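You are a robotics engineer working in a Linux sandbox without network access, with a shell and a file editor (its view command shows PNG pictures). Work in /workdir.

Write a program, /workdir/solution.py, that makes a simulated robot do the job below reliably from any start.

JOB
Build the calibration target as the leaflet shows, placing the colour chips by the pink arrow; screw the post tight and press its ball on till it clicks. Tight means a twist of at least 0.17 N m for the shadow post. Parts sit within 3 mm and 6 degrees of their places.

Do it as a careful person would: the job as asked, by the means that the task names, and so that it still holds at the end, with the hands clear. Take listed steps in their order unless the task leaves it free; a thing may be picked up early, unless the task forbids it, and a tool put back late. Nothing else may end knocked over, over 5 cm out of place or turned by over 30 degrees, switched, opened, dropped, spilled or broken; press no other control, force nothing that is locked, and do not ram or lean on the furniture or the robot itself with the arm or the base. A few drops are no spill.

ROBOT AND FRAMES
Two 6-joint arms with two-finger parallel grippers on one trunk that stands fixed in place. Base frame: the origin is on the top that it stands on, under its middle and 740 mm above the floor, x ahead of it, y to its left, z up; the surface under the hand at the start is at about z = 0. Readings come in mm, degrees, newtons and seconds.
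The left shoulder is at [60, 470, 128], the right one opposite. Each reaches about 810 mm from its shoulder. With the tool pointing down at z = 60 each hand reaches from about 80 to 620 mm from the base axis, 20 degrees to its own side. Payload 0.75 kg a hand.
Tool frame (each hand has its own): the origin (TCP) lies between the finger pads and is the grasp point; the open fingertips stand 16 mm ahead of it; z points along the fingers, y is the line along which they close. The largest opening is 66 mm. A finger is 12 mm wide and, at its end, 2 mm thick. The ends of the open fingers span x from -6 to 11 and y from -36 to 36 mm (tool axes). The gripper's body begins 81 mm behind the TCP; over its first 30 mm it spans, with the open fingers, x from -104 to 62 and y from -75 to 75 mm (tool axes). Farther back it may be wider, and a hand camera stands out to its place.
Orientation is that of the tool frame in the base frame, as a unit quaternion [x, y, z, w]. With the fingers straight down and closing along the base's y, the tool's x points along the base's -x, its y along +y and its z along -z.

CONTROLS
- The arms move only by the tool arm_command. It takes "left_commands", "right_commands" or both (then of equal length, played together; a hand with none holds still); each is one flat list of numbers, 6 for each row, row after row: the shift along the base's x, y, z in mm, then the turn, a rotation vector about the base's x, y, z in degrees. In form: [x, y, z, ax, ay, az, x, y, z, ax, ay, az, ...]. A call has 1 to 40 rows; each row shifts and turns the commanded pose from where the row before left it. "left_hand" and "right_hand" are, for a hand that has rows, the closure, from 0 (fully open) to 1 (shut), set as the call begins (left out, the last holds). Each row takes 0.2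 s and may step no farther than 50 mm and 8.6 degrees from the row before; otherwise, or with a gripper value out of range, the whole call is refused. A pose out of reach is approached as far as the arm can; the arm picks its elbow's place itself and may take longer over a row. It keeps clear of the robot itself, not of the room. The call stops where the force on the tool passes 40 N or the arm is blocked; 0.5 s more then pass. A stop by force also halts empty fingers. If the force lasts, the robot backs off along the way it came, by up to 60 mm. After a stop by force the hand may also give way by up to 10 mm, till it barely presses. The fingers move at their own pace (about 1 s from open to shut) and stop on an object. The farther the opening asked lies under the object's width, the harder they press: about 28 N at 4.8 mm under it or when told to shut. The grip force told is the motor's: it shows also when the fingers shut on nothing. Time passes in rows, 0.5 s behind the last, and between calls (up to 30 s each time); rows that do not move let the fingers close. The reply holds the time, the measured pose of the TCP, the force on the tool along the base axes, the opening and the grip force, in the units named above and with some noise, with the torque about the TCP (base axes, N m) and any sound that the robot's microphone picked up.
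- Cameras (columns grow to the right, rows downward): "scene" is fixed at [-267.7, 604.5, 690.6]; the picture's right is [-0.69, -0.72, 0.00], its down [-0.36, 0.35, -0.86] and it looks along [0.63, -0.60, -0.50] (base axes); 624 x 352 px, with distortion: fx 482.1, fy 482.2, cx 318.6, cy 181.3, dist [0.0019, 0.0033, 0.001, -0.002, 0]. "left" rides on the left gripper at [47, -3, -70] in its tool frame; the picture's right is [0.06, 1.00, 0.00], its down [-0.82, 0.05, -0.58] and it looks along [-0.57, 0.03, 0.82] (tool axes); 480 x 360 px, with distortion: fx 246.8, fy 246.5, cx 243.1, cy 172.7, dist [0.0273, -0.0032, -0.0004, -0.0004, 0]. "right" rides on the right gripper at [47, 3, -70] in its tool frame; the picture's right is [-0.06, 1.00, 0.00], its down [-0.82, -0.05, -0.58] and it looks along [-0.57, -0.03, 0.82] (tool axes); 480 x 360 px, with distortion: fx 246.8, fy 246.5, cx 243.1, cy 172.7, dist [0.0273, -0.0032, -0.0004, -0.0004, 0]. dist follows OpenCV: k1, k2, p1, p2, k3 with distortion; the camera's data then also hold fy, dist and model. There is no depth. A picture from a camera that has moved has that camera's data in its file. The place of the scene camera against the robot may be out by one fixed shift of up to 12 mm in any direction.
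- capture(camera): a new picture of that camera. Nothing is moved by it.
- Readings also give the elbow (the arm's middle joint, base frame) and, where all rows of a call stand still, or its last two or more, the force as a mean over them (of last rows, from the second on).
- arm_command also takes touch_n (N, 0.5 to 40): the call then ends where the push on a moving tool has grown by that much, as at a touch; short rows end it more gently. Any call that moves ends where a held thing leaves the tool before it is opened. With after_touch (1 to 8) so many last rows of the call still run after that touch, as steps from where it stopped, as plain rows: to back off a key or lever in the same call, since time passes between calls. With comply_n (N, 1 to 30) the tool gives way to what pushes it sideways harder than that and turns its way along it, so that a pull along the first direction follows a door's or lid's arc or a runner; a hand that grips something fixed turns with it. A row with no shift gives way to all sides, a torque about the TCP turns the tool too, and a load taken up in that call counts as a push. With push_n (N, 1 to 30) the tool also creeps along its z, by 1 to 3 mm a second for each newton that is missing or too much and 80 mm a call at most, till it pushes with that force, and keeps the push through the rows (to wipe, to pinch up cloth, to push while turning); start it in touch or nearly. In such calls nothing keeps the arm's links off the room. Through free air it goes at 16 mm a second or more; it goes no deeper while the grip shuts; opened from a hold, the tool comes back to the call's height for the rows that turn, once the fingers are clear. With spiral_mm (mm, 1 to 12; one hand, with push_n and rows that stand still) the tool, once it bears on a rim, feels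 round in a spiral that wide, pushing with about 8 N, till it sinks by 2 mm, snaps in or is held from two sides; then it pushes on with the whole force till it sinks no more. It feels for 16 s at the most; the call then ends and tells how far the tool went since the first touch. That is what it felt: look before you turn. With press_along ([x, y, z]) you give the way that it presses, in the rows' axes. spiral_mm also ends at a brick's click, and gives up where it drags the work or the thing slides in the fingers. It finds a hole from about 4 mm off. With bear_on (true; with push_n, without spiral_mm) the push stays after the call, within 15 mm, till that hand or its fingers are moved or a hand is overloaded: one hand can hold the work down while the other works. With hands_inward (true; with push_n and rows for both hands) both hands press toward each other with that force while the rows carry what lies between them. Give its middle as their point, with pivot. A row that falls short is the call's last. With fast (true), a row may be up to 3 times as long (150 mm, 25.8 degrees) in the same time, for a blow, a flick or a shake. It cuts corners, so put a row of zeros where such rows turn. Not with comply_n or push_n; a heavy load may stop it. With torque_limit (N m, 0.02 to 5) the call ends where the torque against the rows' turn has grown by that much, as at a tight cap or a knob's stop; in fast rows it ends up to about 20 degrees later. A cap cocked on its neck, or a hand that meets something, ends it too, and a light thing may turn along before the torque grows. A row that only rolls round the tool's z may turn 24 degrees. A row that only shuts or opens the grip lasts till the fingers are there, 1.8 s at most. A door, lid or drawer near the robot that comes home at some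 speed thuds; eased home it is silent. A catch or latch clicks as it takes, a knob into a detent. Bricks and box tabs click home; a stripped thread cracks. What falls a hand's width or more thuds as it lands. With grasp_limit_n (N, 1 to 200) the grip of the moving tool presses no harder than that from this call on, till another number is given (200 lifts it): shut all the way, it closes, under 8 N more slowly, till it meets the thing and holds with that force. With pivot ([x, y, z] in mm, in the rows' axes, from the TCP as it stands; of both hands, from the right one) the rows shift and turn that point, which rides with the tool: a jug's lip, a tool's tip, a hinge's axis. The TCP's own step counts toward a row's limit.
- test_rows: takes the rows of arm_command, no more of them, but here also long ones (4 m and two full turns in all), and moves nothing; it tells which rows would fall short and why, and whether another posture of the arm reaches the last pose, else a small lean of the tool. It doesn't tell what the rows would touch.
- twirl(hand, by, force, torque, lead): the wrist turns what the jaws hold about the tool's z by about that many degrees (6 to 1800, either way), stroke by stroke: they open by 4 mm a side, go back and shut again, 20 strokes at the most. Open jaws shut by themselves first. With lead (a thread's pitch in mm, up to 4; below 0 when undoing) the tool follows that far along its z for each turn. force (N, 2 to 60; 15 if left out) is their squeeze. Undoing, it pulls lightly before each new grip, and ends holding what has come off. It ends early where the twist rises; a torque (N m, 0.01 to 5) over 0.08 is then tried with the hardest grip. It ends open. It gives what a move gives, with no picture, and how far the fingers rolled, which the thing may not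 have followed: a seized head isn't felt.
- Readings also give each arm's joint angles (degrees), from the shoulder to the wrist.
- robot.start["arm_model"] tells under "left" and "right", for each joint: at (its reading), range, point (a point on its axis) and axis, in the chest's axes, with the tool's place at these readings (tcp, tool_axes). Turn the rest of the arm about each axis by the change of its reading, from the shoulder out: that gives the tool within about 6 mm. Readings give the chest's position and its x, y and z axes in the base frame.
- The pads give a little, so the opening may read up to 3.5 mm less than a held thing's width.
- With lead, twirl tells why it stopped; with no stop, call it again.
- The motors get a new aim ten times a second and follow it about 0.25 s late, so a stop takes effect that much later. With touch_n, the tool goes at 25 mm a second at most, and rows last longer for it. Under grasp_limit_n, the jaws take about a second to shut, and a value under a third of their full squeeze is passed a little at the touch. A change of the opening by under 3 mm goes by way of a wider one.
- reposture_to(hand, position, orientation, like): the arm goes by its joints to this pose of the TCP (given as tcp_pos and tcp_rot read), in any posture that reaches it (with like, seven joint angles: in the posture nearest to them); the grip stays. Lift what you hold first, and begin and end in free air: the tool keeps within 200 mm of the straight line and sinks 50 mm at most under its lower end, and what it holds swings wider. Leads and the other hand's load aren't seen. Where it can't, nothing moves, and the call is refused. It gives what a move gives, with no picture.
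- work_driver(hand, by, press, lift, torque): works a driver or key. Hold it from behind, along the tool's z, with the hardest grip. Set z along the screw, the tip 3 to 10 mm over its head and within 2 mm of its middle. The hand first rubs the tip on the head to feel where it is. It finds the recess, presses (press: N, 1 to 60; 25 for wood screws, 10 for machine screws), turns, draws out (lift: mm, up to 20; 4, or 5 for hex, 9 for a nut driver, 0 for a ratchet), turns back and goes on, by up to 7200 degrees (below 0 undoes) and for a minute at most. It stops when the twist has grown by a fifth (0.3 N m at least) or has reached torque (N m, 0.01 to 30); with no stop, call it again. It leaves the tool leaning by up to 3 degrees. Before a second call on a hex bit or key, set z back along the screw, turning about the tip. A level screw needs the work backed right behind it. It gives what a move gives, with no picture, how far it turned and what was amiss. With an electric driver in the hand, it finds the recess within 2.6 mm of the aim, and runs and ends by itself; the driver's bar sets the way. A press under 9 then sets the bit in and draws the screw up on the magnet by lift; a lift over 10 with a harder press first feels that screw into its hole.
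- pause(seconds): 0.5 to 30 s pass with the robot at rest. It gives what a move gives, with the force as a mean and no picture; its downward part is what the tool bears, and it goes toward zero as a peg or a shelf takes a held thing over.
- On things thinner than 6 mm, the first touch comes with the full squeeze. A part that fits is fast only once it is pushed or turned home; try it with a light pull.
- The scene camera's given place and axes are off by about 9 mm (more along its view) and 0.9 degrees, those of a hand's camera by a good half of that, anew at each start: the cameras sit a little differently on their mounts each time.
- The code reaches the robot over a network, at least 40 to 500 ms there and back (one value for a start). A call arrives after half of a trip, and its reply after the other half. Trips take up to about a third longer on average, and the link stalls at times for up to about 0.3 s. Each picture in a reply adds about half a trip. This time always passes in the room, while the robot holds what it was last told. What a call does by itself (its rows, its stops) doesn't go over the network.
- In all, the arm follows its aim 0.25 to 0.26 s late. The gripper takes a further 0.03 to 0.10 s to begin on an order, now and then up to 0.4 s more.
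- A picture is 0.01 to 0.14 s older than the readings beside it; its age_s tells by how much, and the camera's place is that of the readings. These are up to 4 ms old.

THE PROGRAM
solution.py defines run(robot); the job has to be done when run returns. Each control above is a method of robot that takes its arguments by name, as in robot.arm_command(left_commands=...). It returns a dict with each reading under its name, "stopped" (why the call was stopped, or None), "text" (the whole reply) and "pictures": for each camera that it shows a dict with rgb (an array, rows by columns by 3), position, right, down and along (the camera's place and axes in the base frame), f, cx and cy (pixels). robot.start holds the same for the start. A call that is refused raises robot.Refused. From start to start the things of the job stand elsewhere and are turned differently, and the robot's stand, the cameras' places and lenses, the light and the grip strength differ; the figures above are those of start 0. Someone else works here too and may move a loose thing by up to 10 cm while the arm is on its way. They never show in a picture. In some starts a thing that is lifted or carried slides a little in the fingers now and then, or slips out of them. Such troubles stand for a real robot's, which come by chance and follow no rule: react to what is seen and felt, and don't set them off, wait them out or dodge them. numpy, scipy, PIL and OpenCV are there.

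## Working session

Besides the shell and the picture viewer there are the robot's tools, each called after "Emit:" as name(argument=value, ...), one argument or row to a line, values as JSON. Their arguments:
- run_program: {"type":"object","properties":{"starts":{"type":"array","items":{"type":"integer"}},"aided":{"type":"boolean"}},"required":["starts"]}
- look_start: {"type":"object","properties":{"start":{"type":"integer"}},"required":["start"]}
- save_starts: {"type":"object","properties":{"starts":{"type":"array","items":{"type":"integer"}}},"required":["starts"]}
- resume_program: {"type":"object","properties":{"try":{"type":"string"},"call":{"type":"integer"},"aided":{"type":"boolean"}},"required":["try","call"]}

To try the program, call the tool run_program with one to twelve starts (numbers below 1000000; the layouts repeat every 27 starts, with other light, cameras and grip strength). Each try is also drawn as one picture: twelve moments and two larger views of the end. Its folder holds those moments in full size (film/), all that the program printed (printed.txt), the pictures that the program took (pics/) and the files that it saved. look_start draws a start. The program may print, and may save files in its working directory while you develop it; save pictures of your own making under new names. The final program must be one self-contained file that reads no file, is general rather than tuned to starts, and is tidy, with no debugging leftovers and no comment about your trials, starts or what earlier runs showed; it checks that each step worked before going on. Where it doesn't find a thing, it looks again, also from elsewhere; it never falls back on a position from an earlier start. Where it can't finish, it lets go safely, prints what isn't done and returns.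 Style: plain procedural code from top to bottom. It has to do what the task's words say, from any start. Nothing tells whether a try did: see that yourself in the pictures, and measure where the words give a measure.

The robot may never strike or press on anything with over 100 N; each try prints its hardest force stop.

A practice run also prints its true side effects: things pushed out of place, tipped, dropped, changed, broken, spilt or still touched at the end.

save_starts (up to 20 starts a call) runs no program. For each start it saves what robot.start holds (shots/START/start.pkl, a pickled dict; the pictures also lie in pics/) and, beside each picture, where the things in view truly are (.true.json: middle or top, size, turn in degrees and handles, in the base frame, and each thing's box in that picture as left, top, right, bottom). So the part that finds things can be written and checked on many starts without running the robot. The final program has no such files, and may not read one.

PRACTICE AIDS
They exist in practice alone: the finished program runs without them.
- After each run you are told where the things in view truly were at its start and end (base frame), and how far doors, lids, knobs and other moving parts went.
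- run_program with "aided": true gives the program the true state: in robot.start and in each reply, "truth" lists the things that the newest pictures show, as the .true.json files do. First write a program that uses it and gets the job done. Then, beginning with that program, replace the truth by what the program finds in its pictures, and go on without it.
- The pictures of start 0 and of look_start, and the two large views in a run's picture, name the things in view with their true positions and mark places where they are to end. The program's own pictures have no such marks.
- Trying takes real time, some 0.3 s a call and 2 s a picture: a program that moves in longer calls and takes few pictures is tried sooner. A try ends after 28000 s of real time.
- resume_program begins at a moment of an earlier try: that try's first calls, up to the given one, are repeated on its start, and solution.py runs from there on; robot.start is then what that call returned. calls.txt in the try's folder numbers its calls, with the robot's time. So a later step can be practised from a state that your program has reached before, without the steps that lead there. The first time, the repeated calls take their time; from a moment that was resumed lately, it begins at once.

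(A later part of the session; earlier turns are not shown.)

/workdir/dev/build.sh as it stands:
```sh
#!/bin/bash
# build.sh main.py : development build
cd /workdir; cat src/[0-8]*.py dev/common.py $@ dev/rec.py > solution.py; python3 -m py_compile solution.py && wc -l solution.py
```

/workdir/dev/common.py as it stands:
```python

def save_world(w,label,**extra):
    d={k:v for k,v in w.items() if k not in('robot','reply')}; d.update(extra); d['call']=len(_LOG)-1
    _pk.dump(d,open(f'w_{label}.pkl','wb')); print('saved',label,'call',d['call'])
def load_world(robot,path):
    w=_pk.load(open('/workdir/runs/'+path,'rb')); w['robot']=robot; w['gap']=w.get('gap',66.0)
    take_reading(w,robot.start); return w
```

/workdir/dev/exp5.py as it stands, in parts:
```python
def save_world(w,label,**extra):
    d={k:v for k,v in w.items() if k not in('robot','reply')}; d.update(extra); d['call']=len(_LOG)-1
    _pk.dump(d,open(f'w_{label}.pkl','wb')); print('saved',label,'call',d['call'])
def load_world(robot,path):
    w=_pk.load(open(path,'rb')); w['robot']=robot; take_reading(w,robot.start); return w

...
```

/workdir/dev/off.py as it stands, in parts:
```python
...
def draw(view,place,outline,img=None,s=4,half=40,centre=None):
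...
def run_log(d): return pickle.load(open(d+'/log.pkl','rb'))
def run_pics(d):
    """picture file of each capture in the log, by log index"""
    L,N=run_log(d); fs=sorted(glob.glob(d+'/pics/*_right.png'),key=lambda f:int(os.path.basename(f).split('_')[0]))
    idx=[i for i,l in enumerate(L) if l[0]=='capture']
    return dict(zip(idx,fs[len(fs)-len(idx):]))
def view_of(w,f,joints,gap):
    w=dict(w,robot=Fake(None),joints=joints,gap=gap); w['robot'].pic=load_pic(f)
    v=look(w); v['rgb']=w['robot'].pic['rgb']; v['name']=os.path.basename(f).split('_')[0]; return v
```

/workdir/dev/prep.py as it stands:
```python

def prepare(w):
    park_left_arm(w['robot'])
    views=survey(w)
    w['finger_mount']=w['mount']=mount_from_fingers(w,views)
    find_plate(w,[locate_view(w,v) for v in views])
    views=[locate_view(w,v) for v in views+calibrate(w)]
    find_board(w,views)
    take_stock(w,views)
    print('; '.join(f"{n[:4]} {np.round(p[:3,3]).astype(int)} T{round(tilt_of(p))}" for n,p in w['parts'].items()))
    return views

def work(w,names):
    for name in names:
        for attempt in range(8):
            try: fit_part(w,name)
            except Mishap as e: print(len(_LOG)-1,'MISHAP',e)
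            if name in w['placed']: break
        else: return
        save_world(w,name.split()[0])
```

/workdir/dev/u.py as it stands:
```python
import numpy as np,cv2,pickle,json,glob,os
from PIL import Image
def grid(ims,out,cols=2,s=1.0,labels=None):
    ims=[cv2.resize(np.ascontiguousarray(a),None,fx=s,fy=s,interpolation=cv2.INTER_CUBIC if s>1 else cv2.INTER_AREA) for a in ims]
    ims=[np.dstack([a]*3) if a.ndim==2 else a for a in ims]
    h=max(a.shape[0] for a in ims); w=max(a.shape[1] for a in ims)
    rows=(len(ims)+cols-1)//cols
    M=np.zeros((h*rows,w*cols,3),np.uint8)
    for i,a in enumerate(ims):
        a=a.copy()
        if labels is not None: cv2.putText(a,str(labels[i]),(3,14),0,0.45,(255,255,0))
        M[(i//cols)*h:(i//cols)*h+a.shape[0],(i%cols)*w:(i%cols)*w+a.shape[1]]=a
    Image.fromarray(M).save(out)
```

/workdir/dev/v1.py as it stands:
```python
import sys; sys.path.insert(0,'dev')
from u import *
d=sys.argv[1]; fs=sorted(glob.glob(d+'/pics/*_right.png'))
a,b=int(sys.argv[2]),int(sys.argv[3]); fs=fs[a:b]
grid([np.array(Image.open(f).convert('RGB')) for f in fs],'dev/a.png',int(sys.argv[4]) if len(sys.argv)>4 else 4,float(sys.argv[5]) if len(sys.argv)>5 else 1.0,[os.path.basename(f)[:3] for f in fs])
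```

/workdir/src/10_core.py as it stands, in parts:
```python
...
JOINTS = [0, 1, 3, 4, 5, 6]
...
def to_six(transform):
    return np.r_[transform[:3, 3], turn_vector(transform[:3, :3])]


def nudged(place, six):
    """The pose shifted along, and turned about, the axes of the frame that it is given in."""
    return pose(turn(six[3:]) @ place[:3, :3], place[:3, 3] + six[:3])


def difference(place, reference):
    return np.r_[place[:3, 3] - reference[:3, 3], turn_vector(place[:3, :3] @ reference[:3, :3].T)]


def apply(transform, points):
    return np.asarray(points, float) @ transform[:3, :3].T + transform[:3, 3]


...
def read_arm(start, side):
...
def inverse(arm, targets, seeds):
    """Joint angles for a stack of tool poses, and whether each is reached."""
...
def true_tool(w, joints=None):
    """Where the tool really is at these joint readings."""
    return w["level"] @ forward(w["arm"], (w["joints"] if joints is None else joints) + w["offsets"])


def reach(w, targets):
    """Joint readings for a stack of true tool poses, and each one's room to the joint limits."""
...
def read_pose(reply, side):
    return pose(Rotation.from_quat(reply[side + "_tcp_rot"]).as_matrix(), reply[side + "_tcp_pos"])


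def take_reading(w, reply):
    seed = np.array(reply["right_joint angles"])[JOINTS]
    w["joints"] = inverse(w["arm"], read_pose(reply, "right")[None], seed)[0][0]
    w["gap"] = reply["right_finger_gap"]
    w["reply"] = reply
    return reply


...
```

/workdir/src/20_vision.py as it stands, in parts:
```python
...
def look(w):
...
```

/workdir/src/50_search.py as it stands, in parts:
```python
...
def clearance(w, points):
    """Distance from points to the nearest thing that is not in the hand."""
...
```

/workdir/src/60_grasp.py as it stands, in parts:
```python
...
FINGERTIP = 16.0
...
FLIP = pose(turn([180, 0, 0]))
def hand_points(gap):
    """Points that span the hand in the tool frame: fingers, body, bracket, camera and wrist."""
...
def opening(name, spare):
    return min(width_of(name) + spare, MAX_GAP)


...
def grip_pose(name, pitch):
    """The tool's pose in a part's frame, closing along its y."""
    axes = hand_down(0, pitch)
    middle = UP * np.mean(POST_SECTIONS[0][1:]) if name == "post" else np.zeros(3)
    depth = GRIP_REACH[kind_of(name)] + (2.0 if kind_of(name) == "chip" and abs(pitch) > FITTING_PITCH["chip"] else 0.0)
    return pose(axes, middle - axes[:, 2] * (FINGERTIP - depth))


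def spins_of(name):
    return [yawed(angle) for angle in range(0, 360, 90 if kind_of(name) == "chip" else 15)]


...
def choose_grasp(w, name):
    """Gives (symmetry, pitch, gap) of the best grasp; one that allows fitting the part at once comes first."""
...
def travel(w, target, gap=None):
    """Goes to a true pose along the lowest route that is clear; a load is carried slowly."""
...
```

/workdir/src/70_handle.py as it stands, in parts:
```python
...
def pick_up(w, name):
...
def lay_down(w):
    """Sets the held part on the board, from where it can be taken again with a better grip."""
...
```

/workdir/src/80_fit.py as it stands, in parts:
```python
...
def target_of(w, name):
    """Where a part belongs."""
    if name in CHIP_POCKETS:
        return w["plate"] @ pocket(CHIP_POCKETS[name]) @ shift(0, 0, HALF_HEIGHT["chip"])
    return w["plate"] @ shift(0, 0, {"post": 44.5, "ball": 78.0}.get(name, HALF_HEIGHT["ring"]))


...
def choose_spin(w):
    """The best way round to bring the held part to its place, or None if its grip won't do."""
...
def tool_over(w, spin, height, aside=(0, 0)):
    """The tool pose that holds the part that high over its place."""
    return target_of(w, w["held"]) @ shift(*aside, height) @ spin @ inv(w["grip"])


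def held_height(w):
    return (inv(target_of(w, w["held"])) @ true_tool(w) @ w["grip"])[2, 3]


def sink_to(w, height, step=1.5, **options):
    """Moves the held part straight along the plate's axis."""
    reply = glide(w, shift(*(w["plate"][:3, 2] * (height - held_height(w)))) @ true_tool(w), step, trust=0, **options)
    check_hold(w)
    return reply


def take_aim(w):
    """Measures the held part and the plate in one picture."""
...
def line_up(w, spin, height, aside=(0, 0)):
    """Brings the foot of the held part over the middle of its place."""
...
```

View /workdir/runs/016_start25/film.png

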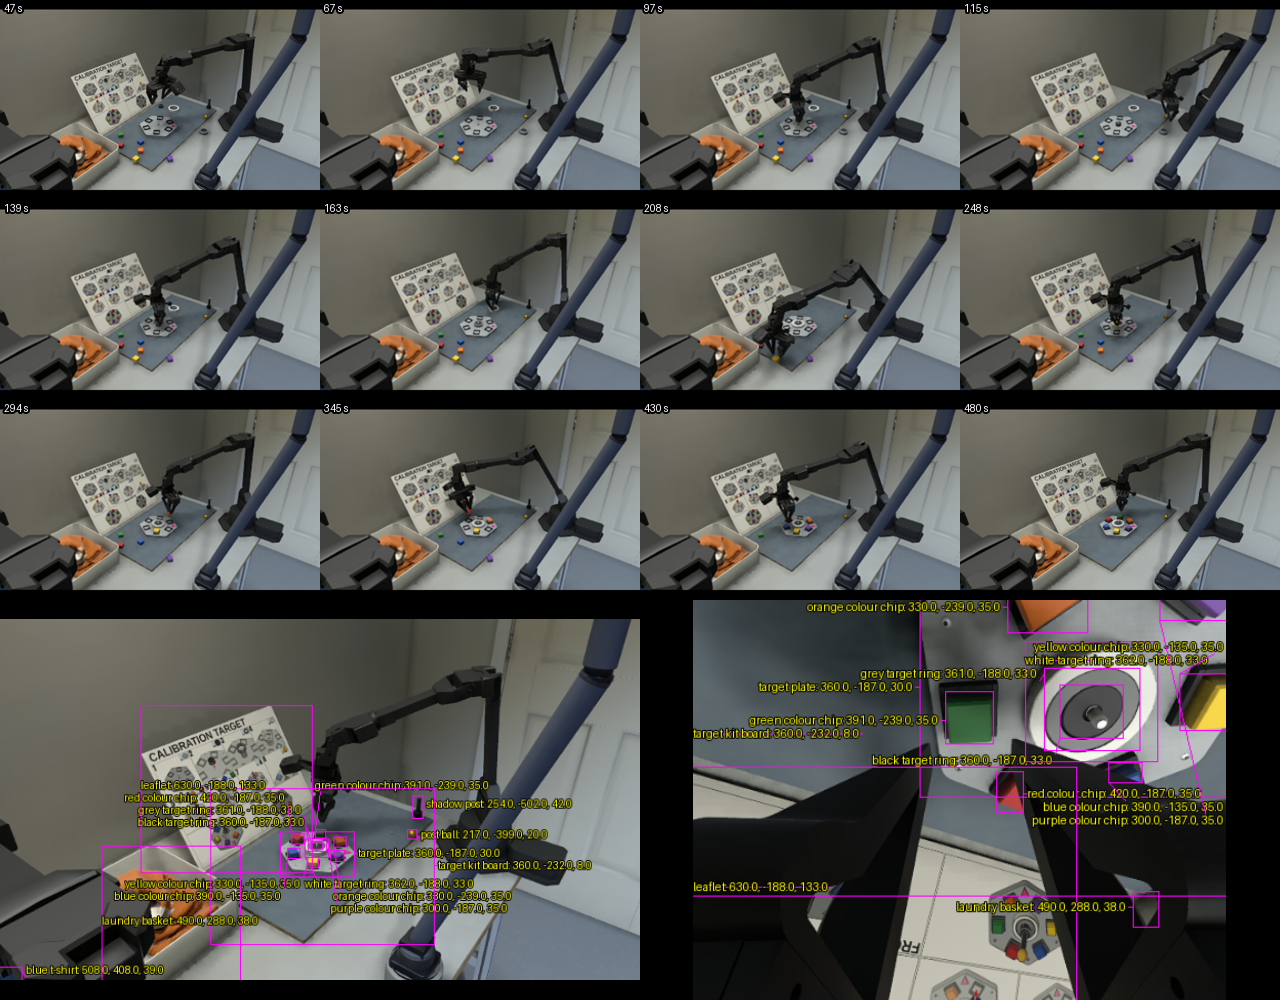

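```bash
cd /workdir/dev && cat > q.py <<'EOF'
"""q.py run a b: the calls of a run"""
from off import *
d=glob.glob('/workdir/runs/'+sys.argv[1]+'*')[0]; L,N=run_log(d)
for i in range(int(sys.argv[2]),min(int(sys.argv[3])+1,len(L))):
    n,kw,o=L[i]
    if n=='capture': print(i,n); continue
    rows=np.reshape(kw.get('right_commands',[]),(-1,6))
    print(i,n,len(rows),rows.sum(0).round(1),{k:v for k,v in kw.items() if k!='right_commands'},'t',o['t'],o['right_tcp_pos'],'F',o['right_force'],'T',o['right_ft_torque'],'gap',o['right_finger_gap'],'q',np.array(o['right_joint angles'])[JOINTS],o.get('stopped') or '')
    if len(sys.argv)>4: print(o['text'])
EOF
python3 q.py 016 88 97; python3 q.py 016 91 91 t
```

```text
88 arm_command 1 [0. 0. 0. 0. 0. 0.] {'right_hand': 1.0} t 213.1 [291.0, 48.0, 29.9] F [2.0, 3.2, 5.5] T [-0.13, 0.06, 0.0] gap 20.7 q [ 65.   42.9  62.7   3.   65.7 -23.3] 
89 arm_command 4 [ 2.4  3.2 44.2  1.4 -0.9 -0.4] {} t 214.6 [289.4, 47.3, 54.5] F [0.6, 0.9, -3.6] T [0.07, 0.0, -0.05] gap 20.7 q [ 65.1  41.5  60.3   2.9  70.  -23. ] 
90 capture
91 arm_command 26 [ 112.  -396.8  -11.4    1.5   -0.1  -58.1] {} t 221.2 [400.2, -340.6, 69.4] F [0.5, 0.3, 2.0] T [-0.05, 0.05, 0.01] gap 20.7 q [ 20.6   1.8 120.8   0.6  45.3  -9.3] 
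92 capture
93 arm_command 7 [  2.5  -5.7 -11.3  -0.3   2.7   0. ] {} t 223.8 [402.5, -347.2, 58.6] F [-0.9, 0.5, 1.9] T [-0.03, 0.06, -0.05] gap 20.7 q [ 18.9   4.4 119.4   1.9  46.9 -11.5] 
94 capture
95 arm_command 7 [ -0.2   0.3 -21.8  -0.1  -0.2   0.2] {} t 226.3 [402.8, -346.2, 34.5] F [0.4, 2.0, 1.8] T [-0.07, 0.07, -0.03] gap 20.7 q [ 19.2   7.1 121.4   1.8  41.8 -11.9] 
96 arm_command 4 [-0.  -0.1 -3.3 -0.  -0.  -0. ] {} t 227.8 [402.1, -346.4, 32.4] F [0.3, 1.1, 2.4] T [-0.06, 0.06, -0.01] gap 20.7 q [ 19.2   7.3 121.7   1.8  41.3 -11.9] 
97 arm_command 1 [0. 0. 0. 0. 0. 0.] {'right_hand': 0.48484848484848486} t 229.0 [401.9, -346.6, 31.4] F [-1.5, -0.1, 2.2] T [-0.06, 0.01, -0.02] gap 33.7 q [ 19.2   7.4 121.8   1.8  41.3 -11.9] 
91 arm_command 26 [ 112.  -396.8  -11.4    1.5   -0.1  -58.1] {} t 221.2 [400.2, -340.6, 69.4] F [0.5, 0.3, 2.0] T [-0.05, 0.05, 0.01] gap 20.7 q [ 20.6   1.8 120.8   0.6  45.3  -9.3] 
t: 221.2
left_tcp_pos: [394.8, 469.0, 201.9]
left_tcp_rot: [0.002, 1.0, 0.003, -0.01]
left_force: [0.7, -0.2, -0.3]
left_ft_torque: [0.0, -0.02, -0.02]
left_finger_gap: 66.0
left_grip_force: 0.0
left_joint angles: [0.3, -3.7, 0.0, 99.4, -0.3, 85.5, 0.2]
left_elbow: [99.9, 470.0, 431.1]
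right_tcp_pos: [400.2, -340.6, 69.4]
right_tcp_rot: [-0.253, 0.962, 0.015, 0.105]
right_force: [0.5, 0.3, 2.0]
right_ft_torque: [-0.05, 0.05, 0.01]
right_finger_gap: 20.7
right_grip_force: 33.2
right_joint angles: [20.6, 1.8, 0.0, 120.8, 0.6, 45.3, -9.3]
right_elbow: [125.0, -446.1, 425.9]
right joints allow a turn about the tool's z of: [180.0, -160.0]
chest position: [0.1, 0.1, 128.1]
chest axes: [[1.0, 0.0, 0.0], [0.0, 1.0, 0.0], [0.0, 0.0, 1.0]]
```

```bash
cd /workdir/dev && cat > sag.py <<'EOF'
from off import *
L0,_=run_log('/workdir/runs/011_start25'); L1,_=run_log('/workdir/runs/016_start25')
L=L0[:33]+L1[1:]
start=L[0][2]; arm=read_arm(start,'right'); cmd=read_pose(start,'right')
R=[]
for i,(n,kw,o) in enumerate(L):
    if n!='arm_command' or 'right_commands' not in kw: continue
    for r in np.reshape(kw['right_commands'],(-1,6)): cmd=nudged(cmd,r)
    m=read_pose(o,'right')
    if o.get('stopped'): cmd=m; print('stop',i)
    q=inverse(arm,m[None],np.array(o['right_joint angles'])[JOINTS])[0][0]
    qc=inverse(arm,cmd[None],q)[0][0]
    R.append(np.r_[i,q,qc-q,difference(cmd,m)])
R=np.array(R)
for r in R[::4]: print(int(r[0]),r[1:7].round(0),r[7:13].round(2),r[13:16].round(1))
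np.save('sag.npy',R)
EOF
python3 sag.py
```

```text
1 [ 14. -15. 107.   6. 111.  16.] [ 0.31 -0.27  1.04  0.43 -0.41 -0.18] [-3.4  1.7 -3.5]
9 [ 63.  39.  30. -10. 118. -61.] [ 0.4  -1.17  1.45 -0.99 -1.17 -0.24] [-0.3 -0.3  3.5]
17 [ 47.  15.  87.   0.  80. 103.] [-0.25 -0.01 -0.61  0.98 -0.65 -0.01] [2.3 4.7 3.1]
25 [ 59.   8.  97. -17.  78.  19.] [ 0.15 -0.53 -0.26 -0.54  0.17  0.6 ] [1.1 0.2 5.3]
33 [  16.   18.   90.    1.   71. -157.] [-0.09 -0.8   1.92 -0.29 -2.91 -0.43] [ 1.1 -1.4 -3.3]
41 [ 37.  20.  75. -14.  91. 112.] [-0.32 -0.22 -0.53  0.54 -0.84  0.12] [4.  2.2 3.6]
48 [  4.  19. 100.   0.  59. -56.] [ 0.09  0.73 -0.61 -1.54 -0.23  1.48] [ 3.7 -3.7 -2.5]
52 [44. 14. 99. -1. 66.  1.] [-0.12  1.03 -1.35 -0.03  0.67 -0.07] [ 3.8  2.3 -0.9]
57 [ 44.  16. 100.   0.  63.  -0.] [-0.58  0.68 -0.54 -0.19  0.04 -0.13] [ 5.  -1.9 -2.3]
62 [ 44.  18. 103.  -0.  58.  -0.] [-0.5   0.76 -0.58 -0.12 -0.02 -0.05] [ 4.6 -1.2 -2.8]
68 [ 58. -20. 143.  -0.  55.  13.] [-0.83  1.59  0.06  0.32 -0.75 -1.03] [ 2.  -0.8 -6. ]
73 [ 58. -12. 148.  -0.  43.  14.] [-1.01  1.76 -0.42  0.3  -0.61 -1.2 ] [ 3.5 -0.1 -4.9]
78 [ 44.  16. 101.   0.  60.  -0.] [-0.48  0.7  -0.69 -0.21  0.31 -0.07] [ 4.4 -1.5 -1.9]
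83 [ 44.  17. 102.   0.  60.  -0.] [-0.38  0.73 -0.84 -0.42  0.36  0.09] [ 4.8 -1.  -1.4]
88 [  8. -10. 128.  13.  49. -43.] [ 0.16  0.74  0.02 -0.53 -0.85  0.39] [ 2.3 -0.6 -3.8]
94 [ 17.   8. 117.  -0.  53.   2.] [-0.31  1.23 -1.12 -0.17  0.5   0.19] [ 4.2 -1.3 -2.8]
98 [44. 15. 99. -0. 65. -0.] [-0.18  0.84 -1.05 -0.04  0.36 -1.02] [ 3.8  1.7 -1. ]
103 [ 44.  16. 101.  -0.  61.  -0.] [-0.51  1.07 -1.19 -0.46  0.72  0.21] [ 5.8 -1.4 -2.2]
108 [ 44.  18. 102.  -0.  59.   0.] [-0.27  0.85 -0.88 -0.3   0.24  0.01] [ 4.3  0.2 -2.2]
115 [ 65.  41.  62.   3.  68. -23.] [ 0.35  0.37 -0.98 -0.11  0.44 -0.52] [-1.8  3.5  1.6]
119 [ 65.  43.  63.   3.  66. -23.] [ 0.38  0.66 -1.64 -0.52  1.04 -0.17] [-0.6  3.7  2. ]
125 [ 19.   4. 119.   2.  47. -11.] [-0.18  1.27 -0.88 -0.29 -0.21 -0.31] [ 5.1 -0.3 -3.7]
130 [ 19.   1. 119.   2.  50. -12.] [-0.13 -0.25 -1.49 -0.76  0.45  0.49] [ 8.1 -0.2  9. ]
136 [ 20.  11. 115.   0.  52. -10.] [-0.31  1.12 -1.19 -0.44  0.77  0.41] [ 4.2 -1.9 -2.2]
141 [52. 20. 97.  0. 61. 23.] [-0.63  0.74 -0.89 -0.22  0.67 -0.99] [ 5.5 -1.8 -1.4]
147 [52. 20. 97. -0. 61. 22.] [-0.61  0.81 -0.74  0.15  0.36 -0.76] [ 4.5 -1.  -2.6]
151 [52. 20. 96.  0. 62. 22.] [-0.55  0.66 -0.94 -0.24  0.79 -0.76] [ 5.  -1.6 -0.6]
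156 [52. 18. 93. -0. 68. 22.] [-0.6  -0.59 -1.97  0.32  1.22 -0.89] [ 6.7  2.8 14.3]
163 [62. 39. 65. -0. 74. 25.] [-0.71  0.37 -0.87  0.07  0.6  -0.16] [ 6.3 -1.6  1. ]
167 [ 41.   4. 111.   1.  63. -19.] [-0.38 -0.85 -0.05 -0.26  0.04 -0.59] [ 2.5 -2.   5.5]
172 [ 41.   7. 115.  -1.  55. -18.] [-0.29  0.74 -0.5  -0.9   0.42  0.56] [ 3.5 -2.8 -2.4]
177 [ 42.   8. 115.  -1.  56. -17.] [-0.33  0.53 -0.41 -0.72  0.3   0.37] [ 3.4 -2.6 -1.5]
182 [ 42.   8. 116.  -1.  54. -17.] [-0.28  0.73 -0.5  -0.8   0.35  0.42] [ 3.4 -2.4 -2.3]
188 [ 50.  51.  38.  12.  84. 119.] [-0.31 -0.92  1.21  1.24 -1.42 -1.59] [0.5 2.  4.3]
193 [ 51.  51.  49.  14.  72. 117.] [-0.12 -0.94  0.89  1.34 -0.95 -1.62] [-1.3  2.8  6.3]
199 [34. 33. 75.  9. 82. 33.] [-0.75  0.38 -1.18  0.56  1.23 -0.79] [ 3.7 -2.4  3.2]
204 [34. 34. 76.  9. 81. 33.] [-0.69  0.36 -1.21  0.51  1.14 -0.74] [ 4.  -1.8  3.3]
211 [ 74.  24.  94.   0.  60. 116.] [-0.89 -0.47  0.65  0.88 -1.24 -1.01] [ 4.5 -0.1  0.7]
215 [ 74.  24.  93.  -1.  62. 117.] [-0.93 -2.15  0.1   1.38 -0.98 -1.46] [ 4.6  4.4 16.7]
221 [ 50.  10. 112.   0.  56.  51.] [-0.74 -0.95 -1.28  0.57  0.84 -0.97] [ 6.3  2.6 12.2]
226 [ 51.  11. 112.  -0.  55.  51.] [-0.79  0.16 -0.24  0.8  -0.08 -1.  ] [ 3.2 -0.6  0.1]
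233 [ 56.  36.  71.  -0.  71. -27.] [-0.35  0.13 -0.75 -0.39  0.9   0.08] [ 3.9 -2.1  2.6]
237 [ 56.  35.  71.  -0.  73. -27.] [-0.26 -1.43 -1.88 -0.56  1.38  0.23] [ 6.7  2.4 22.5]
242 [ 46.  27.  86.  -0.  66. -14.] [-0.6   0.34 -1.11  0.04  1.16 -0.37] [ 4.5 -2.2  2.6]
247 [ 46.  25.  82.   0.  72. -14.] [-0.47 -1.18 -1.95 -0.08  1.28 -0.09] [ 6.9  1.1 19.7]
254 [48. 48. 53.  1. 70. -8.] [ 0.2   0.49 -1.66 -0.1   0.99 -0.36] [0.7 3.4 3.9]
259 [ 36.  10. 112.  -1.  49.   7.] [-0.55  0.43 -1.06 -0.09  0.91 -0.41] [ 4.7 -1.7  1.8]
264 [ 36.  11. 111.  -1.  50.   7.] [-0.34  0.28 -0.81 -0.31  0.89  0.13] [ 3.2 -1.7  1.7]
269 [ 36.  10. 111.  -2.  49.   7.] [-0.47  0.4  -0.88 -0.02  0.82 -0.12] [ 3.7 -1.5  1.2]
274 [ 36.  11. 111.  -2.  48.   7.] [-0.46  0.27 -0.83  0.26  0.73 -0.06] [ 3.4 -0.8  1.8]
```

```bash
cd /workdir && cat > dev/exp11.py <<'EOF'

def brief(r): print(len(_LOG)-1, [l for l in r['text'].split('\n') if not l.startswith(('left_','chest','right_elbow','right joints'))])
def run(robot):
    w=load_world(robot,'016_start25/w_green.pkl')
    pick_up(w,'post')
    spin=choose_spin(w)
    travel(w, tool_over(w, spin, 26))
    take_aim(w)
    print('grip',to_six(w['grip']))
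    spin=choose_spin(w)
    line_up(w,spin,13.5)
    save_world(w,'over',spin=spin)
    for h in (11,9,7,5,3,1):
        r=sink_to(w,h,1.0)
        print(h,round(held_height(w),2),r['right_force'],to_six(inv(target_of(w,'post'))@true_tool(w)@w['grip']@inv(spin)))
        if held_height(w)>h+2.5: break
    take_aim(w); print('grip',to_six(w['grip']),held_height(w))
    save_world(w,'seated',spin=spin)
    r=take_reading(w,robot.twirl(hand='right',by=360,force=20,torque=0.2,lead=1.0)); brief(r)
    look(w)
EOF
dev/build.sh dev/prep.py dev/exp11.py
```

```text
1508 solution.py
```

Emit:
resume_program(
  try="016_start25",
  call=277,
)

```text
start 25: the program ran to its end; ended at 498 s after 9 calls; force stops 0; side effects: target post is still touched; picture: runs/017_start25/film.png
truly, at the start (base frame, mm): target plate middle [360.0, -187.0, 30.0], turned -90.0 degrees; black target ring middle [469.0, -351.0, 17.0], turned -152.0 degrees; grey target ring middle [174.0, -297.0, 7.0], turned 153.0 degrees; white target ring middle [397.0, -370.0, 17.0], turned 1.0 degrees; red colour chip middle [403.0, 22.0, 19.0], turned 111.0 degrees; orange colour chip middle [312.0, -4.0, 19.0], turned 129.0 degrees; yellow colour chip middle [294.0, 45.0, 19.0], turned 178.0 degrees; green colour chip middle [457.0, -31.0, 19.0], turned 147.0 degrees; blue colour chip middle [350.0, -47.0, 19.0], turned -96.0 degrees; purple colour chip middle [191.0, -46.0, 9.0], turned -42.0 degrees; shadow post middle [254.0, -502.0, 42.0], turned 145.0 degrees; post ball middle [217.0, -399.0, 20.0], turned 13.0 degrees; blue t-shirt middle [508.0, 408.0, 39.0], its own corners (two of the hem, then the upper outer ends) [[569.0, 434.0, 5.0], [518.0, 386.0, 5.0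], [401.0, 419.0, 5.0], [484.0, 448.0, 5.0]], the middle of its top edge [492.0, 429.0, 82.0], 17% lying open; laundry basket middle [490.0, 288.0, 38.0], turned -180.0 degrees; orange t-shirt middle [480.0, 189.0, 39.0], its own corners (two of the hem, then the upper outer ends) [[475.0, 108.0, 6.0], [457.0, 184.0, 5.0], [578.0, 206.0, 5.0], [407.0, 128.0, 7.0]], the middle of its top edge [533.0, 281.0, 6.0], 17% lying open; target kit board middle [360.0, -232.0, 8.0], turned -90.0 degrees
truly, at the end (base frame, mm): target plate middle [360.0, -187.0, 30.0], turned -90.0 degrees; black target ring middle [360.0, -187.0, 33.0], turned -166.0 degrees; grey target ring middle [361.0, -188.0, 33.0], turned 152.0 degrees; white target ring middle [362.0, -188.0, 33.0], turned 30.0 degrees; red colour chip middle [420.0, -187.0, 35.0], turned -180.0 degrees; orange colour chip middle [330.0, -239.0, 35.0], turned 150.0 degrees; yellow colour chip middle [330.0, -135.0, 35.0], turned 120.0 degrees; green colour chip middle [391.0, -239.0, 35.0], turned 120.0 degrees; blue colour chip middle [390.0, -135.0, 35.0], turned -120.0 degrees; purple colour chip middle [300.0, -187.0, 35.0], turned 0.0 degrees; shadow post middle [255.0, -502.0, 75.0], turned 145.0 degrees; post ball middle [217.0, -399.0, 20.0], turned 13.0 degrees; blue t-shirt middle [508.0, 408.0, 39.0], its own corners (two of the hem, then the upper outer ends) [[569.0, 434.0, 5.0], [518.0, 386.0, 5.0], [401.0, 419.0, 5.0], [484.0, 448.0, 5.0]], the middle of its top edge [492.0, 429.0, 82.0], 17% lying open; laundry basket middle [490.0, 288.0, 38.0], turned -180.0 degrees; target kit board middle [360.0, -232.0, 8.0], turned -90.0 degrees; orange t-shirt middle [480.0, 189.0, 39.0], its own corners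 (two of the hem, then the upper outer ends) [[475.0, 108.0, 6.0], [457.0, 184.0, 5.0], [578.0, 206.0, 5.0], [407.0, 128.0, 7.0]], the middle of its top edge [533.0, 281.0, 6.0], 17% lying open
Traceback (most recent call last):
  File "solution.py", line 1504, in run
    try: _run(r)
         ~~~~^^^
  File "solution.py", line 1464, in run
    travel(w, tool_over(w, spin, 26))
              ~~~~~~~~~^^^^^^^^^^^^^
  File "solution.py", line 1348, in tool_over
    return target_of(w, w["held"]) @ shift(*aside, height) @ spin @ inv(w["grip"])
           ~~~~~~~~~~~~~~~~~~~~~~~~~~~~~~~~~~~~~~~~~~~~~~~~^~~~~~
ValueError: matmul: Input operand 1 does not have enough dimensions (has 0, gufunc core with signature (n?,k),(k,m?)->(n?,m?) requires 1)

cpu 0.9 calls 9
```

```bash
cd /workdir/dev && python3 show.py 017; python3 q.py 017 0 9; cat > t1.py <<'EOF'
from off import *
w=pickle.load(open('/workdir/runs/016_start25/w_green.pkl','rb'))
name='post'
sym,pitch,gap=choose_grasp(w,name); print(pitch,gap)
w['held']=name; w['grip']=inv(grip_pose(name,pitch)); w['parts'].pop(name)
print(to_six(w['grip']))
for spin in spins_of(name)[::3]:
    tool=target_of(w,name)@spin@inv(w['grip'])
    pts=hand_points(opening(name,8)); margin=np.clip((FINGERTIP-pts[:,2])/8,0,6)
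    c=clearance(w,apply(tool,pts))-margin
    print(reach(w,tool[None])[1],c.min(),pts[c.argmin()])
EOF
python3 t1.py
```

```text
2 locate post 0.64 (array([ 248.2, -502.1,   43. ]), 2, array([-0.1,  0.1,  0.2]))
4 pregrasp post 0.56 0.49 (array([ 0.8,  0.4, -1.6]), 0) pitch 15.0 gap 40.2
7 descended post {'miss': array([ 1.25, -0.06, -0.64])}
8 closed post {'gap': 23.5}
0 start 0 [0. 0. 0. 0. 0. 0.] {} t 479.8 [383.5, -238.5, 95.7] F [1.7, -1.0, -3.6] T [0.06, -0.01, -0.05] gap 29.9 q [ 36.1   6.7 108.2  -1.3  56.    7.6] 
1 arm_command 17 [-182.7 -297.8   49.9    1.2   -5.9   -1. ] {'right_hand': 0.0} t 484.2 [204.1, -532.2, 159.2] F [2.3, 0.0, 0.7] T [-0.01, 0.0, -0.07] gap 66.0 q [-43.  -45.3 141.2  15.7  78.4 -74.8] 
2 capture
3 arm_command 11 [ 34.   32.2 -85.8   1.9  -1.2 -44.2] {'right_hand': 0.3909090909090909} t 488.0 [234.0, -498.9, 74.9] F [-0.1, 0.6, 2.2] T [0.02, 0.01, -0.04] gap 39.8 q [ -8.7 -42.1 156.8  -0.8  47.5   7.6] 
4 capture
5 arm_command 7 [ 13.4  -2.9 -27.5  -0.7   1.   -0.7] {} t 490.6 [249.4, -500.7, 45.7] F [0.6, 1.5, 1.7] T [0.03, 0.07, -0.01] gap 39.8 q [ -7.6 -32.  158.3  -2.5  36.8   9.7] 
6 arm_command 7 [-1.   0.5 -0.1 -0.3  0.2 -0. ] {} t 492.8 [248.0, -500.1, 44.7] F [0.7, 0.8, 2.8] T [0.02, 0.07, -0.06] gap 39.8 q [ -6.9 -32.2 158.6  -3.5  36.7  11.2] 
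7 arm_command 5 [  3.3  -0.9 -14.   -0.   -0.1  -0.1] {} t 494.5 [250.7, -500.8, 31.4] F [0.0, 0.1, 0.8] T [-0.01, 0.08, 0.03] gap 39.8 q [ -7.1 -28.5 159.7  -3.8  31.9  11.2] 
8 arm_command 1 [0. 0. 0. 0. 0. 0.] {'right_hand': 1.0} t 495.9 [250.1, -500.9, 30.5] F [1.1, -0.1, 0.8] T [0.03, 0.05, 0.01] gap 23.5 q [ -7.1 -28.2 159.8  -3.9  31.9  11.4] 
9 arm_command 4 [ 4.6 -0.8 37.7 -0.4 -1.6  0.3] {} t 497.4 [251.0, -501.6, 63.3] F [0.1, 2.0, -2.9] T [-0.02, -0.03, -0.02] gap 23.5 q [ -7.1 -35.2 156.   -3.3  41.7  10.8] 
15.0 40.2
[  -6.6     0.    -11.63   -0.   -165.     -0.  ]
[7.19] -0.22714888478990503 [  9.  -16.1  16. ]
[19.76] -0.22714888478990503 [ 9.  16.1 16. ]
[49.66] -0.22714888478990503 [ 9.  18.6 16. ]
[40.83] -0.22714888478989792 [ 9.  16.1 16. ]
[29.57] -0.22714888478989792 [ 9.  16.1 16. ]
[32.55] -0.22714888478990503 [ 9.  16.1 16. ]
[46.43] -0.22714888478990503 [ 9.  16.1 16. ]
[44.21] -0.22714888478989792 [ 9.  16.1 16. ]
```

```bash
cd /workdir && cat > dev/exp11.py <<'EOF'

def brief(r): print(len(_LOG)-1, [l for l in r['text'].split('\n') if not l.startswith(('left_','chest','right_elbow','right joints'))])
def run(robot):
    w=load_world(robot,'016_start25/w_green.pkl')
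    pick_up(w,'post')
    if choose_spin(w) is None:
        lay_down(w); pick_up(w,'post')
    spin=choose_spin(w)
    travel(w, tool_over(w, spin, 26))
    take_aim(w)
    print('grip',to_six(w['grip']))
    spin=choose_spin(w)
    line_up(w,spin,13.5)
    save_world(w,'over',spin=spin)
    for h in (11,9,7,5,3,1):
        r=sink_to(w,h,1.0)
        print(h,round(held_height(w),2),r['right_force'],to_six(inv(target_of(w,'post'))@true_tool(w)@w['grip']@inv(spin)))
        if held_height(w)>h+2.5: break
    take_aim(w); print('grip',to_six(w['grip']),held_height(w))
    save_world(w,'seated',spin=spin)
    r=take_reading(w,robot.twirl(hand='right',by=360,force=20,torque=0.2,lead=1.0)); brief(r)
    look(w)
EOF
dev/build.sh dev/prep.py dev/exp11.py
```

```text
1510 solution.py
```

Emit:
resume_program(
  try="016_start25",
  call=277,
)

```text
start 25: the program ran to its end; ended at 523 s after 24 calls; force stops 0; side effects: target post is still touched; picture: runs/018_start25/film.png
truly, at the start (base frame, mm): target plate middle [360.0, -187.0, 30.0], turned -90.0 degrees; black target ring middle [469.0, -351.0, 17.0], turned -152.0 degrees; grey target ring middle [174.0, -297.0, 7.0], turned 153.0 degrees; white target ring middle [397.0, -370.0, 17.0], turned 1.0 degrees; red colour chip middle [403.0, 22.0, 19.0], turned 111.0 degrees; orange colour chip middle [312.0, -4.0, 19.0], turned 129.0 degrees; yellow colour chip middle [294.0, 45.0, 19.0], turned 178.0 degrees; green colour chip middle [457.0, -31.0, 19.0], turned 147.0 degrees; blue colour chip middle [350.0, -47.0, 19.0], turned -96.0 degrees; purple colour chip middle [191.0, -46.0, 9.0], turned -42.0 degrees; shadow post middle [254.0, -502.0, 42.0], turned 145.0 degrees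; post ball middle [217.0, -399.0, 20.0], turned 13.0 degrees; blue t-shirt middle [508.0, 408.0, 39.0], its own corners (two of the hem, then the upper outer ends) [[569.0, 434.0, 5.0], [518.0, 386.0, 5.0], [401.0, 419.0, 5.0], [484.0, 448.0, 5.0]], the middle of its top edge [492.0, 429.0, 82.0], 17% lying open; laundry basket middle [490.0, 288.0, 38.0], turned -180.0 degrees; orange t-shirt middle [480.0, 189.0, 39.0], its own corners (two of the hem, then the upper outer ends) [[475.0, 108.0, 6.0], [457.0, 184.0, 5.0], [578.0, 206.0, 5.0], [407.0, 128.0, 7.0]], the middle of its top edge [533.0, 281.0, 6.0], 17% lying open; target kit board middle [360.0, -232.0, 8.0], turned -90.0 degrees
truly, at the end (base frame, mm): target plate middle [360.0, -187.0, 30.0], turned -90.0 degrees; black target ring middle [360.0, -187.0, 33.0], turned -166.0 degrees; grey target ring middle [361.0, -188.0, 33.0], turned 152.0 degrees; white target ring middle [362.0, -188.0, 33.0], turned 30.0 degrees; red colour chip middle [421.0, -187.0, 35.0], turned -180.0 degrees; orange colour chip middle [330.0, -239.0, 35.0], turned 150.0 degrees; yellow colour chip middle [330.0, -135.0, 35.0], turned 120.0 degrees; green colour chip middle [391.0, -239.0, 35.0], turned 120.0 degrees; blue colour chip middle [390.0, -135.0, 35.0], turned -120.0 degrees; purple colour chip middle [300.0, -187.0, 35.0], turned 0.0 degrees; shadow post middle [372.0, -468.0, 73.0], turned 164.0 degrees; post ball middle [217.0, -399.0, 20.0], turned 13.0 degrees; blue t-shirt middle [508.0, 408.0, 39.0], its own corners (two of the hem, then the upper outer ends) [[569.0, 434.0, 5.0], [518.0, 386.0, 5.0], [401.0, 419.0, 5.0], [484.0, 448.0, 5.0]], the middle of its top edge [492.0, 429.0, 82.0], 17% lying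 open; target kit board middle [360.0, -232.0, 8.0], turned -90.0 degrees; laundry basket middle [490.0, 288.0, 38.0], turned -180.0 degrees; orange t-shirt middle [480.0, 189.0, 39.0], its own corners (two of the hem, then the upper outer ends) [[475.0, 108.0, 6.0], [457.0, 184.0, 5.0], [578.0, 206.0, 5.0], [407.0, 128.0, 7.0]], the middle of its top edge [533.0, 281.0, 6.0], 17% lying open
Traceback (most recent call last):
  File "solution.py", line 1506, in run
    try: _run(r)
         ~~~~^^^
  File "solution.py", line 1466, in run
    travel(w, tool_over(w, spin, 26))
              ~~~~~~~~~^^^^^^^^^^^^^
  File "solution.py", line 1348, in tool_over
    return target_of(w, w["held"]) @ shift(*aside, height) @ spin @ inv(w["grip"])
           ~~~~~~~~~~~~~~~~~~~~~~~~~~~~~~~~~~~~~~~~~~~~~~~~^~~~~~
ValueError: matmul: Input operand 1 does not have enough dimensions (has 0, gufunc core with signature (n?,k),(k,m?)->(n?,m?) requires 1)

cpu 2.7 calls 24
```

```bash
cd /workdir/dev && python3 show.py 018; python3 q.py 018 9 24; cd ..; python3 dev/v1.py runs/018_start25 0 12 4 0.66
```

```text
2 locate post 0.66 (array([ 248.2, -502.1,   43. ]), 2, array([-0.1,  0.1,  0.2]))
4 pregrasp post 0.56 0.49 (array([ 0.8,  0.4, -1.7]), 0) pitch 15.0 gap 40.2
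7 descended post {'miss': array([ 0.73,  0.43, -0.44])}
8 closed post {'gap': 23.5}
10 grip post 0.43 [ 0.1 -0.5 -0.1 -0.   0.5  0. ] | 0.66 [ 5.7  0.  -3.8 -0.2 -9.5  0. ] at [ -8.   -0.5 -11.8]
12 grip post 0.76 [-0.   0.  -0.   0.1  0.2 -0. ] | 0.76 [-0.1  0.   0.   0.1  0.2 -0. ] at [ -2.4   0.  -15.5]
14 rest post [ 369.  -467.6   42.9] 8 [-0.  -1.   2.  -0.1  0.   0.1]
18 locate post 0.66 (array([ 365.8, -468.6,   41.9]), 0, array([-3.2, -0. , -3. ]))
20 pregrasp post 0.58 0.54 (array([-0.1,  0.1, -0.8]), 0) pitch 15.0 gap 40.2
22 descended post {'miss': array([ 1.08, -0.81, -0.74])}
23 closed post {'gap': 23.1}
9 arm_command 4 [ 5.7 -0.6 37.8 -0.2 -1.6  0.1] {} t 497.6 [251.5, -501.9, 63.2] F [0.4, -0.1, -2.9] T [-0.04, -0.02, -0.02] gap 23.5 q [ -7.2 -35.3 156.2  -3.3  41.3  10.9] 
10 capture
11 arm_command 12 [115.2  35.9 -18.2   1.9  19.8  14.5] {} t 501.4 [371.0, -467.8, 50.7] F [0.3, 0.4, 0.5] T [-0.04, 0.08, -0.06] gap 23.5 q [  0.6   2.1 123.6  -0.3  55.2   2.1] 
12 capture
13 arm_command 7 [  0.8  -2.7 -17.6  -0.1  -0.9   0.1] {} t 504.0 [372.9, -468.0, 32.9] F [1.0, 0.7, 2.4] T [0.07, 0.02, 0.02] gap 23.5 q [  0.5   4.2 125.2  -0.3  50.6   1.3] 
14 arm_command 5 [-0.   0.  -5.2  0.  -0.   0. ] {} t 505.8 [372.5, -468.4, 30.4] F [-3.0, 0.5, 10.0] T [0.02, 0.19, 0.04] gap 23.1 q [  0.5   4.4 125.5  -0.5  50.1   1.6] 
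15 arm_command 1 [0. 0. 0. 0. 0. 0.] {'right_hand': 0.4515151515151514} t 507.8 [372.7, -468.0, 30.4] F [0.7, 0.7, 0.1] T [-0.06, 0.04, -0.05] gap 36.0 q [  0.5   4.4 125.5  -0.4  50.    1.6] 
16 arm_command 6 [ 6.5  3.2 56.8  0.1 -1.5  0.4] {} t 509.7 [373.8, -468.1, 74.8] F [0.4, 0.1, -3.5] T [0.0, -0.08, 0.07] gap 36.0 q [  0.5  -0.6 121.5  -0.4  59.2   1.5] 
17 arm_command 7 [-60.1  -0.3  75.9   0.4 -16.4  -0.1] {'right_hand': 0.0} t 512.3 [318.7, -467.7, 159.0] F [3.3, -0.3, 1.4] T [0.02, 0.06, 0.06] gap 66.0 q [  0.7 -28.6 132.1  -0.3  59.5   1.6] 
18 capture
19 arm_command 6 [ 37.7  -2.3 -88.1   0.2   1.4  -0.3] {'right_hand': 0.3909090909090909} t 515.4 [355.9, -466.5, 73.2] F [0.0, 1.0, 1.5] T [0.0, 0.07, 0.03] gap 40.1 q [  0.7 -13.  137.2   0.   39.1   1.2] 
20 capture
21 arm_command 7 [  8.3  -1.7 -26.9  -0.2  -0.3  -0. ] {} t 518.1 [364.9, -468.9, 44.3] F [-0.1, -0.2, 1.1] T [0.02, 0.01, 0.05] gap 40.1 q [  0.3  -7.1 138.3  -0.3  32.2   1. ] 
22 arm_command 5 [  3.4   0.1 -13.5   0.    0.    0. ] {} t 519.9 [367.3, -469.1, 31.3] F [0.4, -0.7, 2.6] T [-0.01, 0.07, 0.07] gap 40.1 q [  0.3  -4.7 138.9  -0.4  29.1   1.2] 
23 arm_command 1 [0. 0. 0. 0. 0. 0.] {'right_hand': 1.0} t 521.0 [367.2, -468.6, 31.0] F [0.7, 1.2, 2.4] T [-0.06, 0.0, 0.0] gap 23.1 q [  0.3  -4.6 138.9  -0.1  29.    1.2] 
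24 arm_command 5 [ 4.7 -0.1 39.8 -0.  -1.7 -0. ] {} t 522.7 [368.3, -468.7, 62.2] F [1.2, 1.9, -3.6] T [-0.03, -0.03, -0.02] gap 23.1 q [  0.2  -9.4 136.4   0.   35.8   1.1] 
```

View /workdir/dev/a.png

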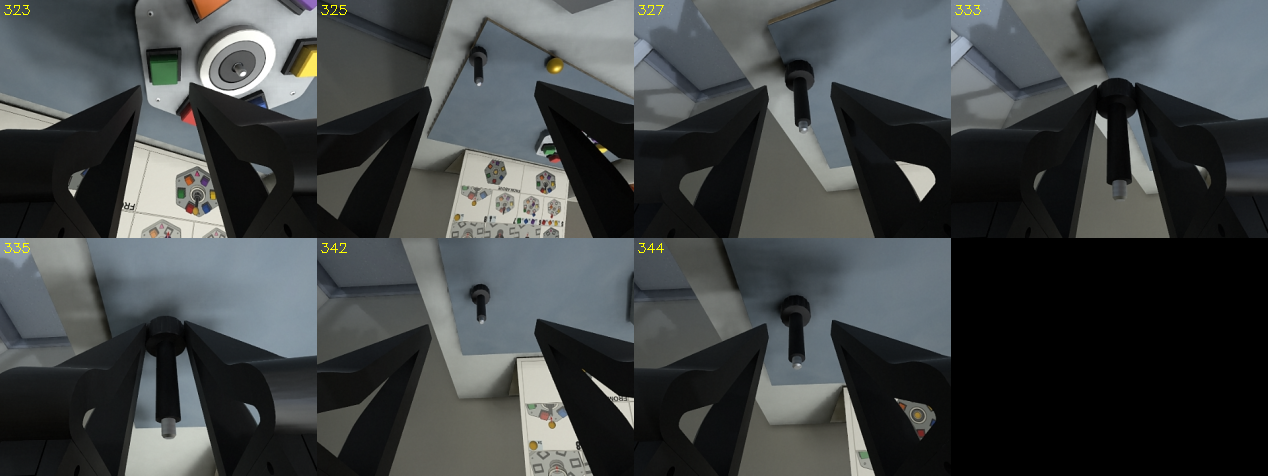

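```bash
cd /workdir/dev && cat > t2.py <<'EOF'
from off import *
d='/workdir/runs/018_start25'; L,N=run_log(d); P=run_pics(d)
w=pickle.load(open('/workdir/runs/016_start25/w_green.pkl','rb'))
ims=[]
for i,k,n in N:
    if k=='grip':
        v=view_of(w,P[i],n['joints'],n['gap']); v=dict(v,camera=w['mount'])
        for key in ('before','grip','slid'):
            print(i,key,to_six(FLIP@n[key]))
            ims.append(draw(v,n[key],post_outline,s=2,half=110))
montage(ims,'a.png',3,1.0)
EOF
python3 t2.py
```

```text
10 before [  -8.05    0.     11.68   24.11   -0.22 -177.98]
10 grip [  -7.96    0.55   11.77   24.9    -0.28 -177.87]
10 slid [  -2.4    -0.01   15.51    9.33   -0.55 -179.36]
12 before [  -2.4    -0.01   15.51    9.33   -0.55 -179.36]
12 grip [  -2.44   -0.01   15.52    9.62   -0.33 -179.34]
12 slid [  -2.47   -0.01   15.49    9.69   -0.32 -179.33]
```

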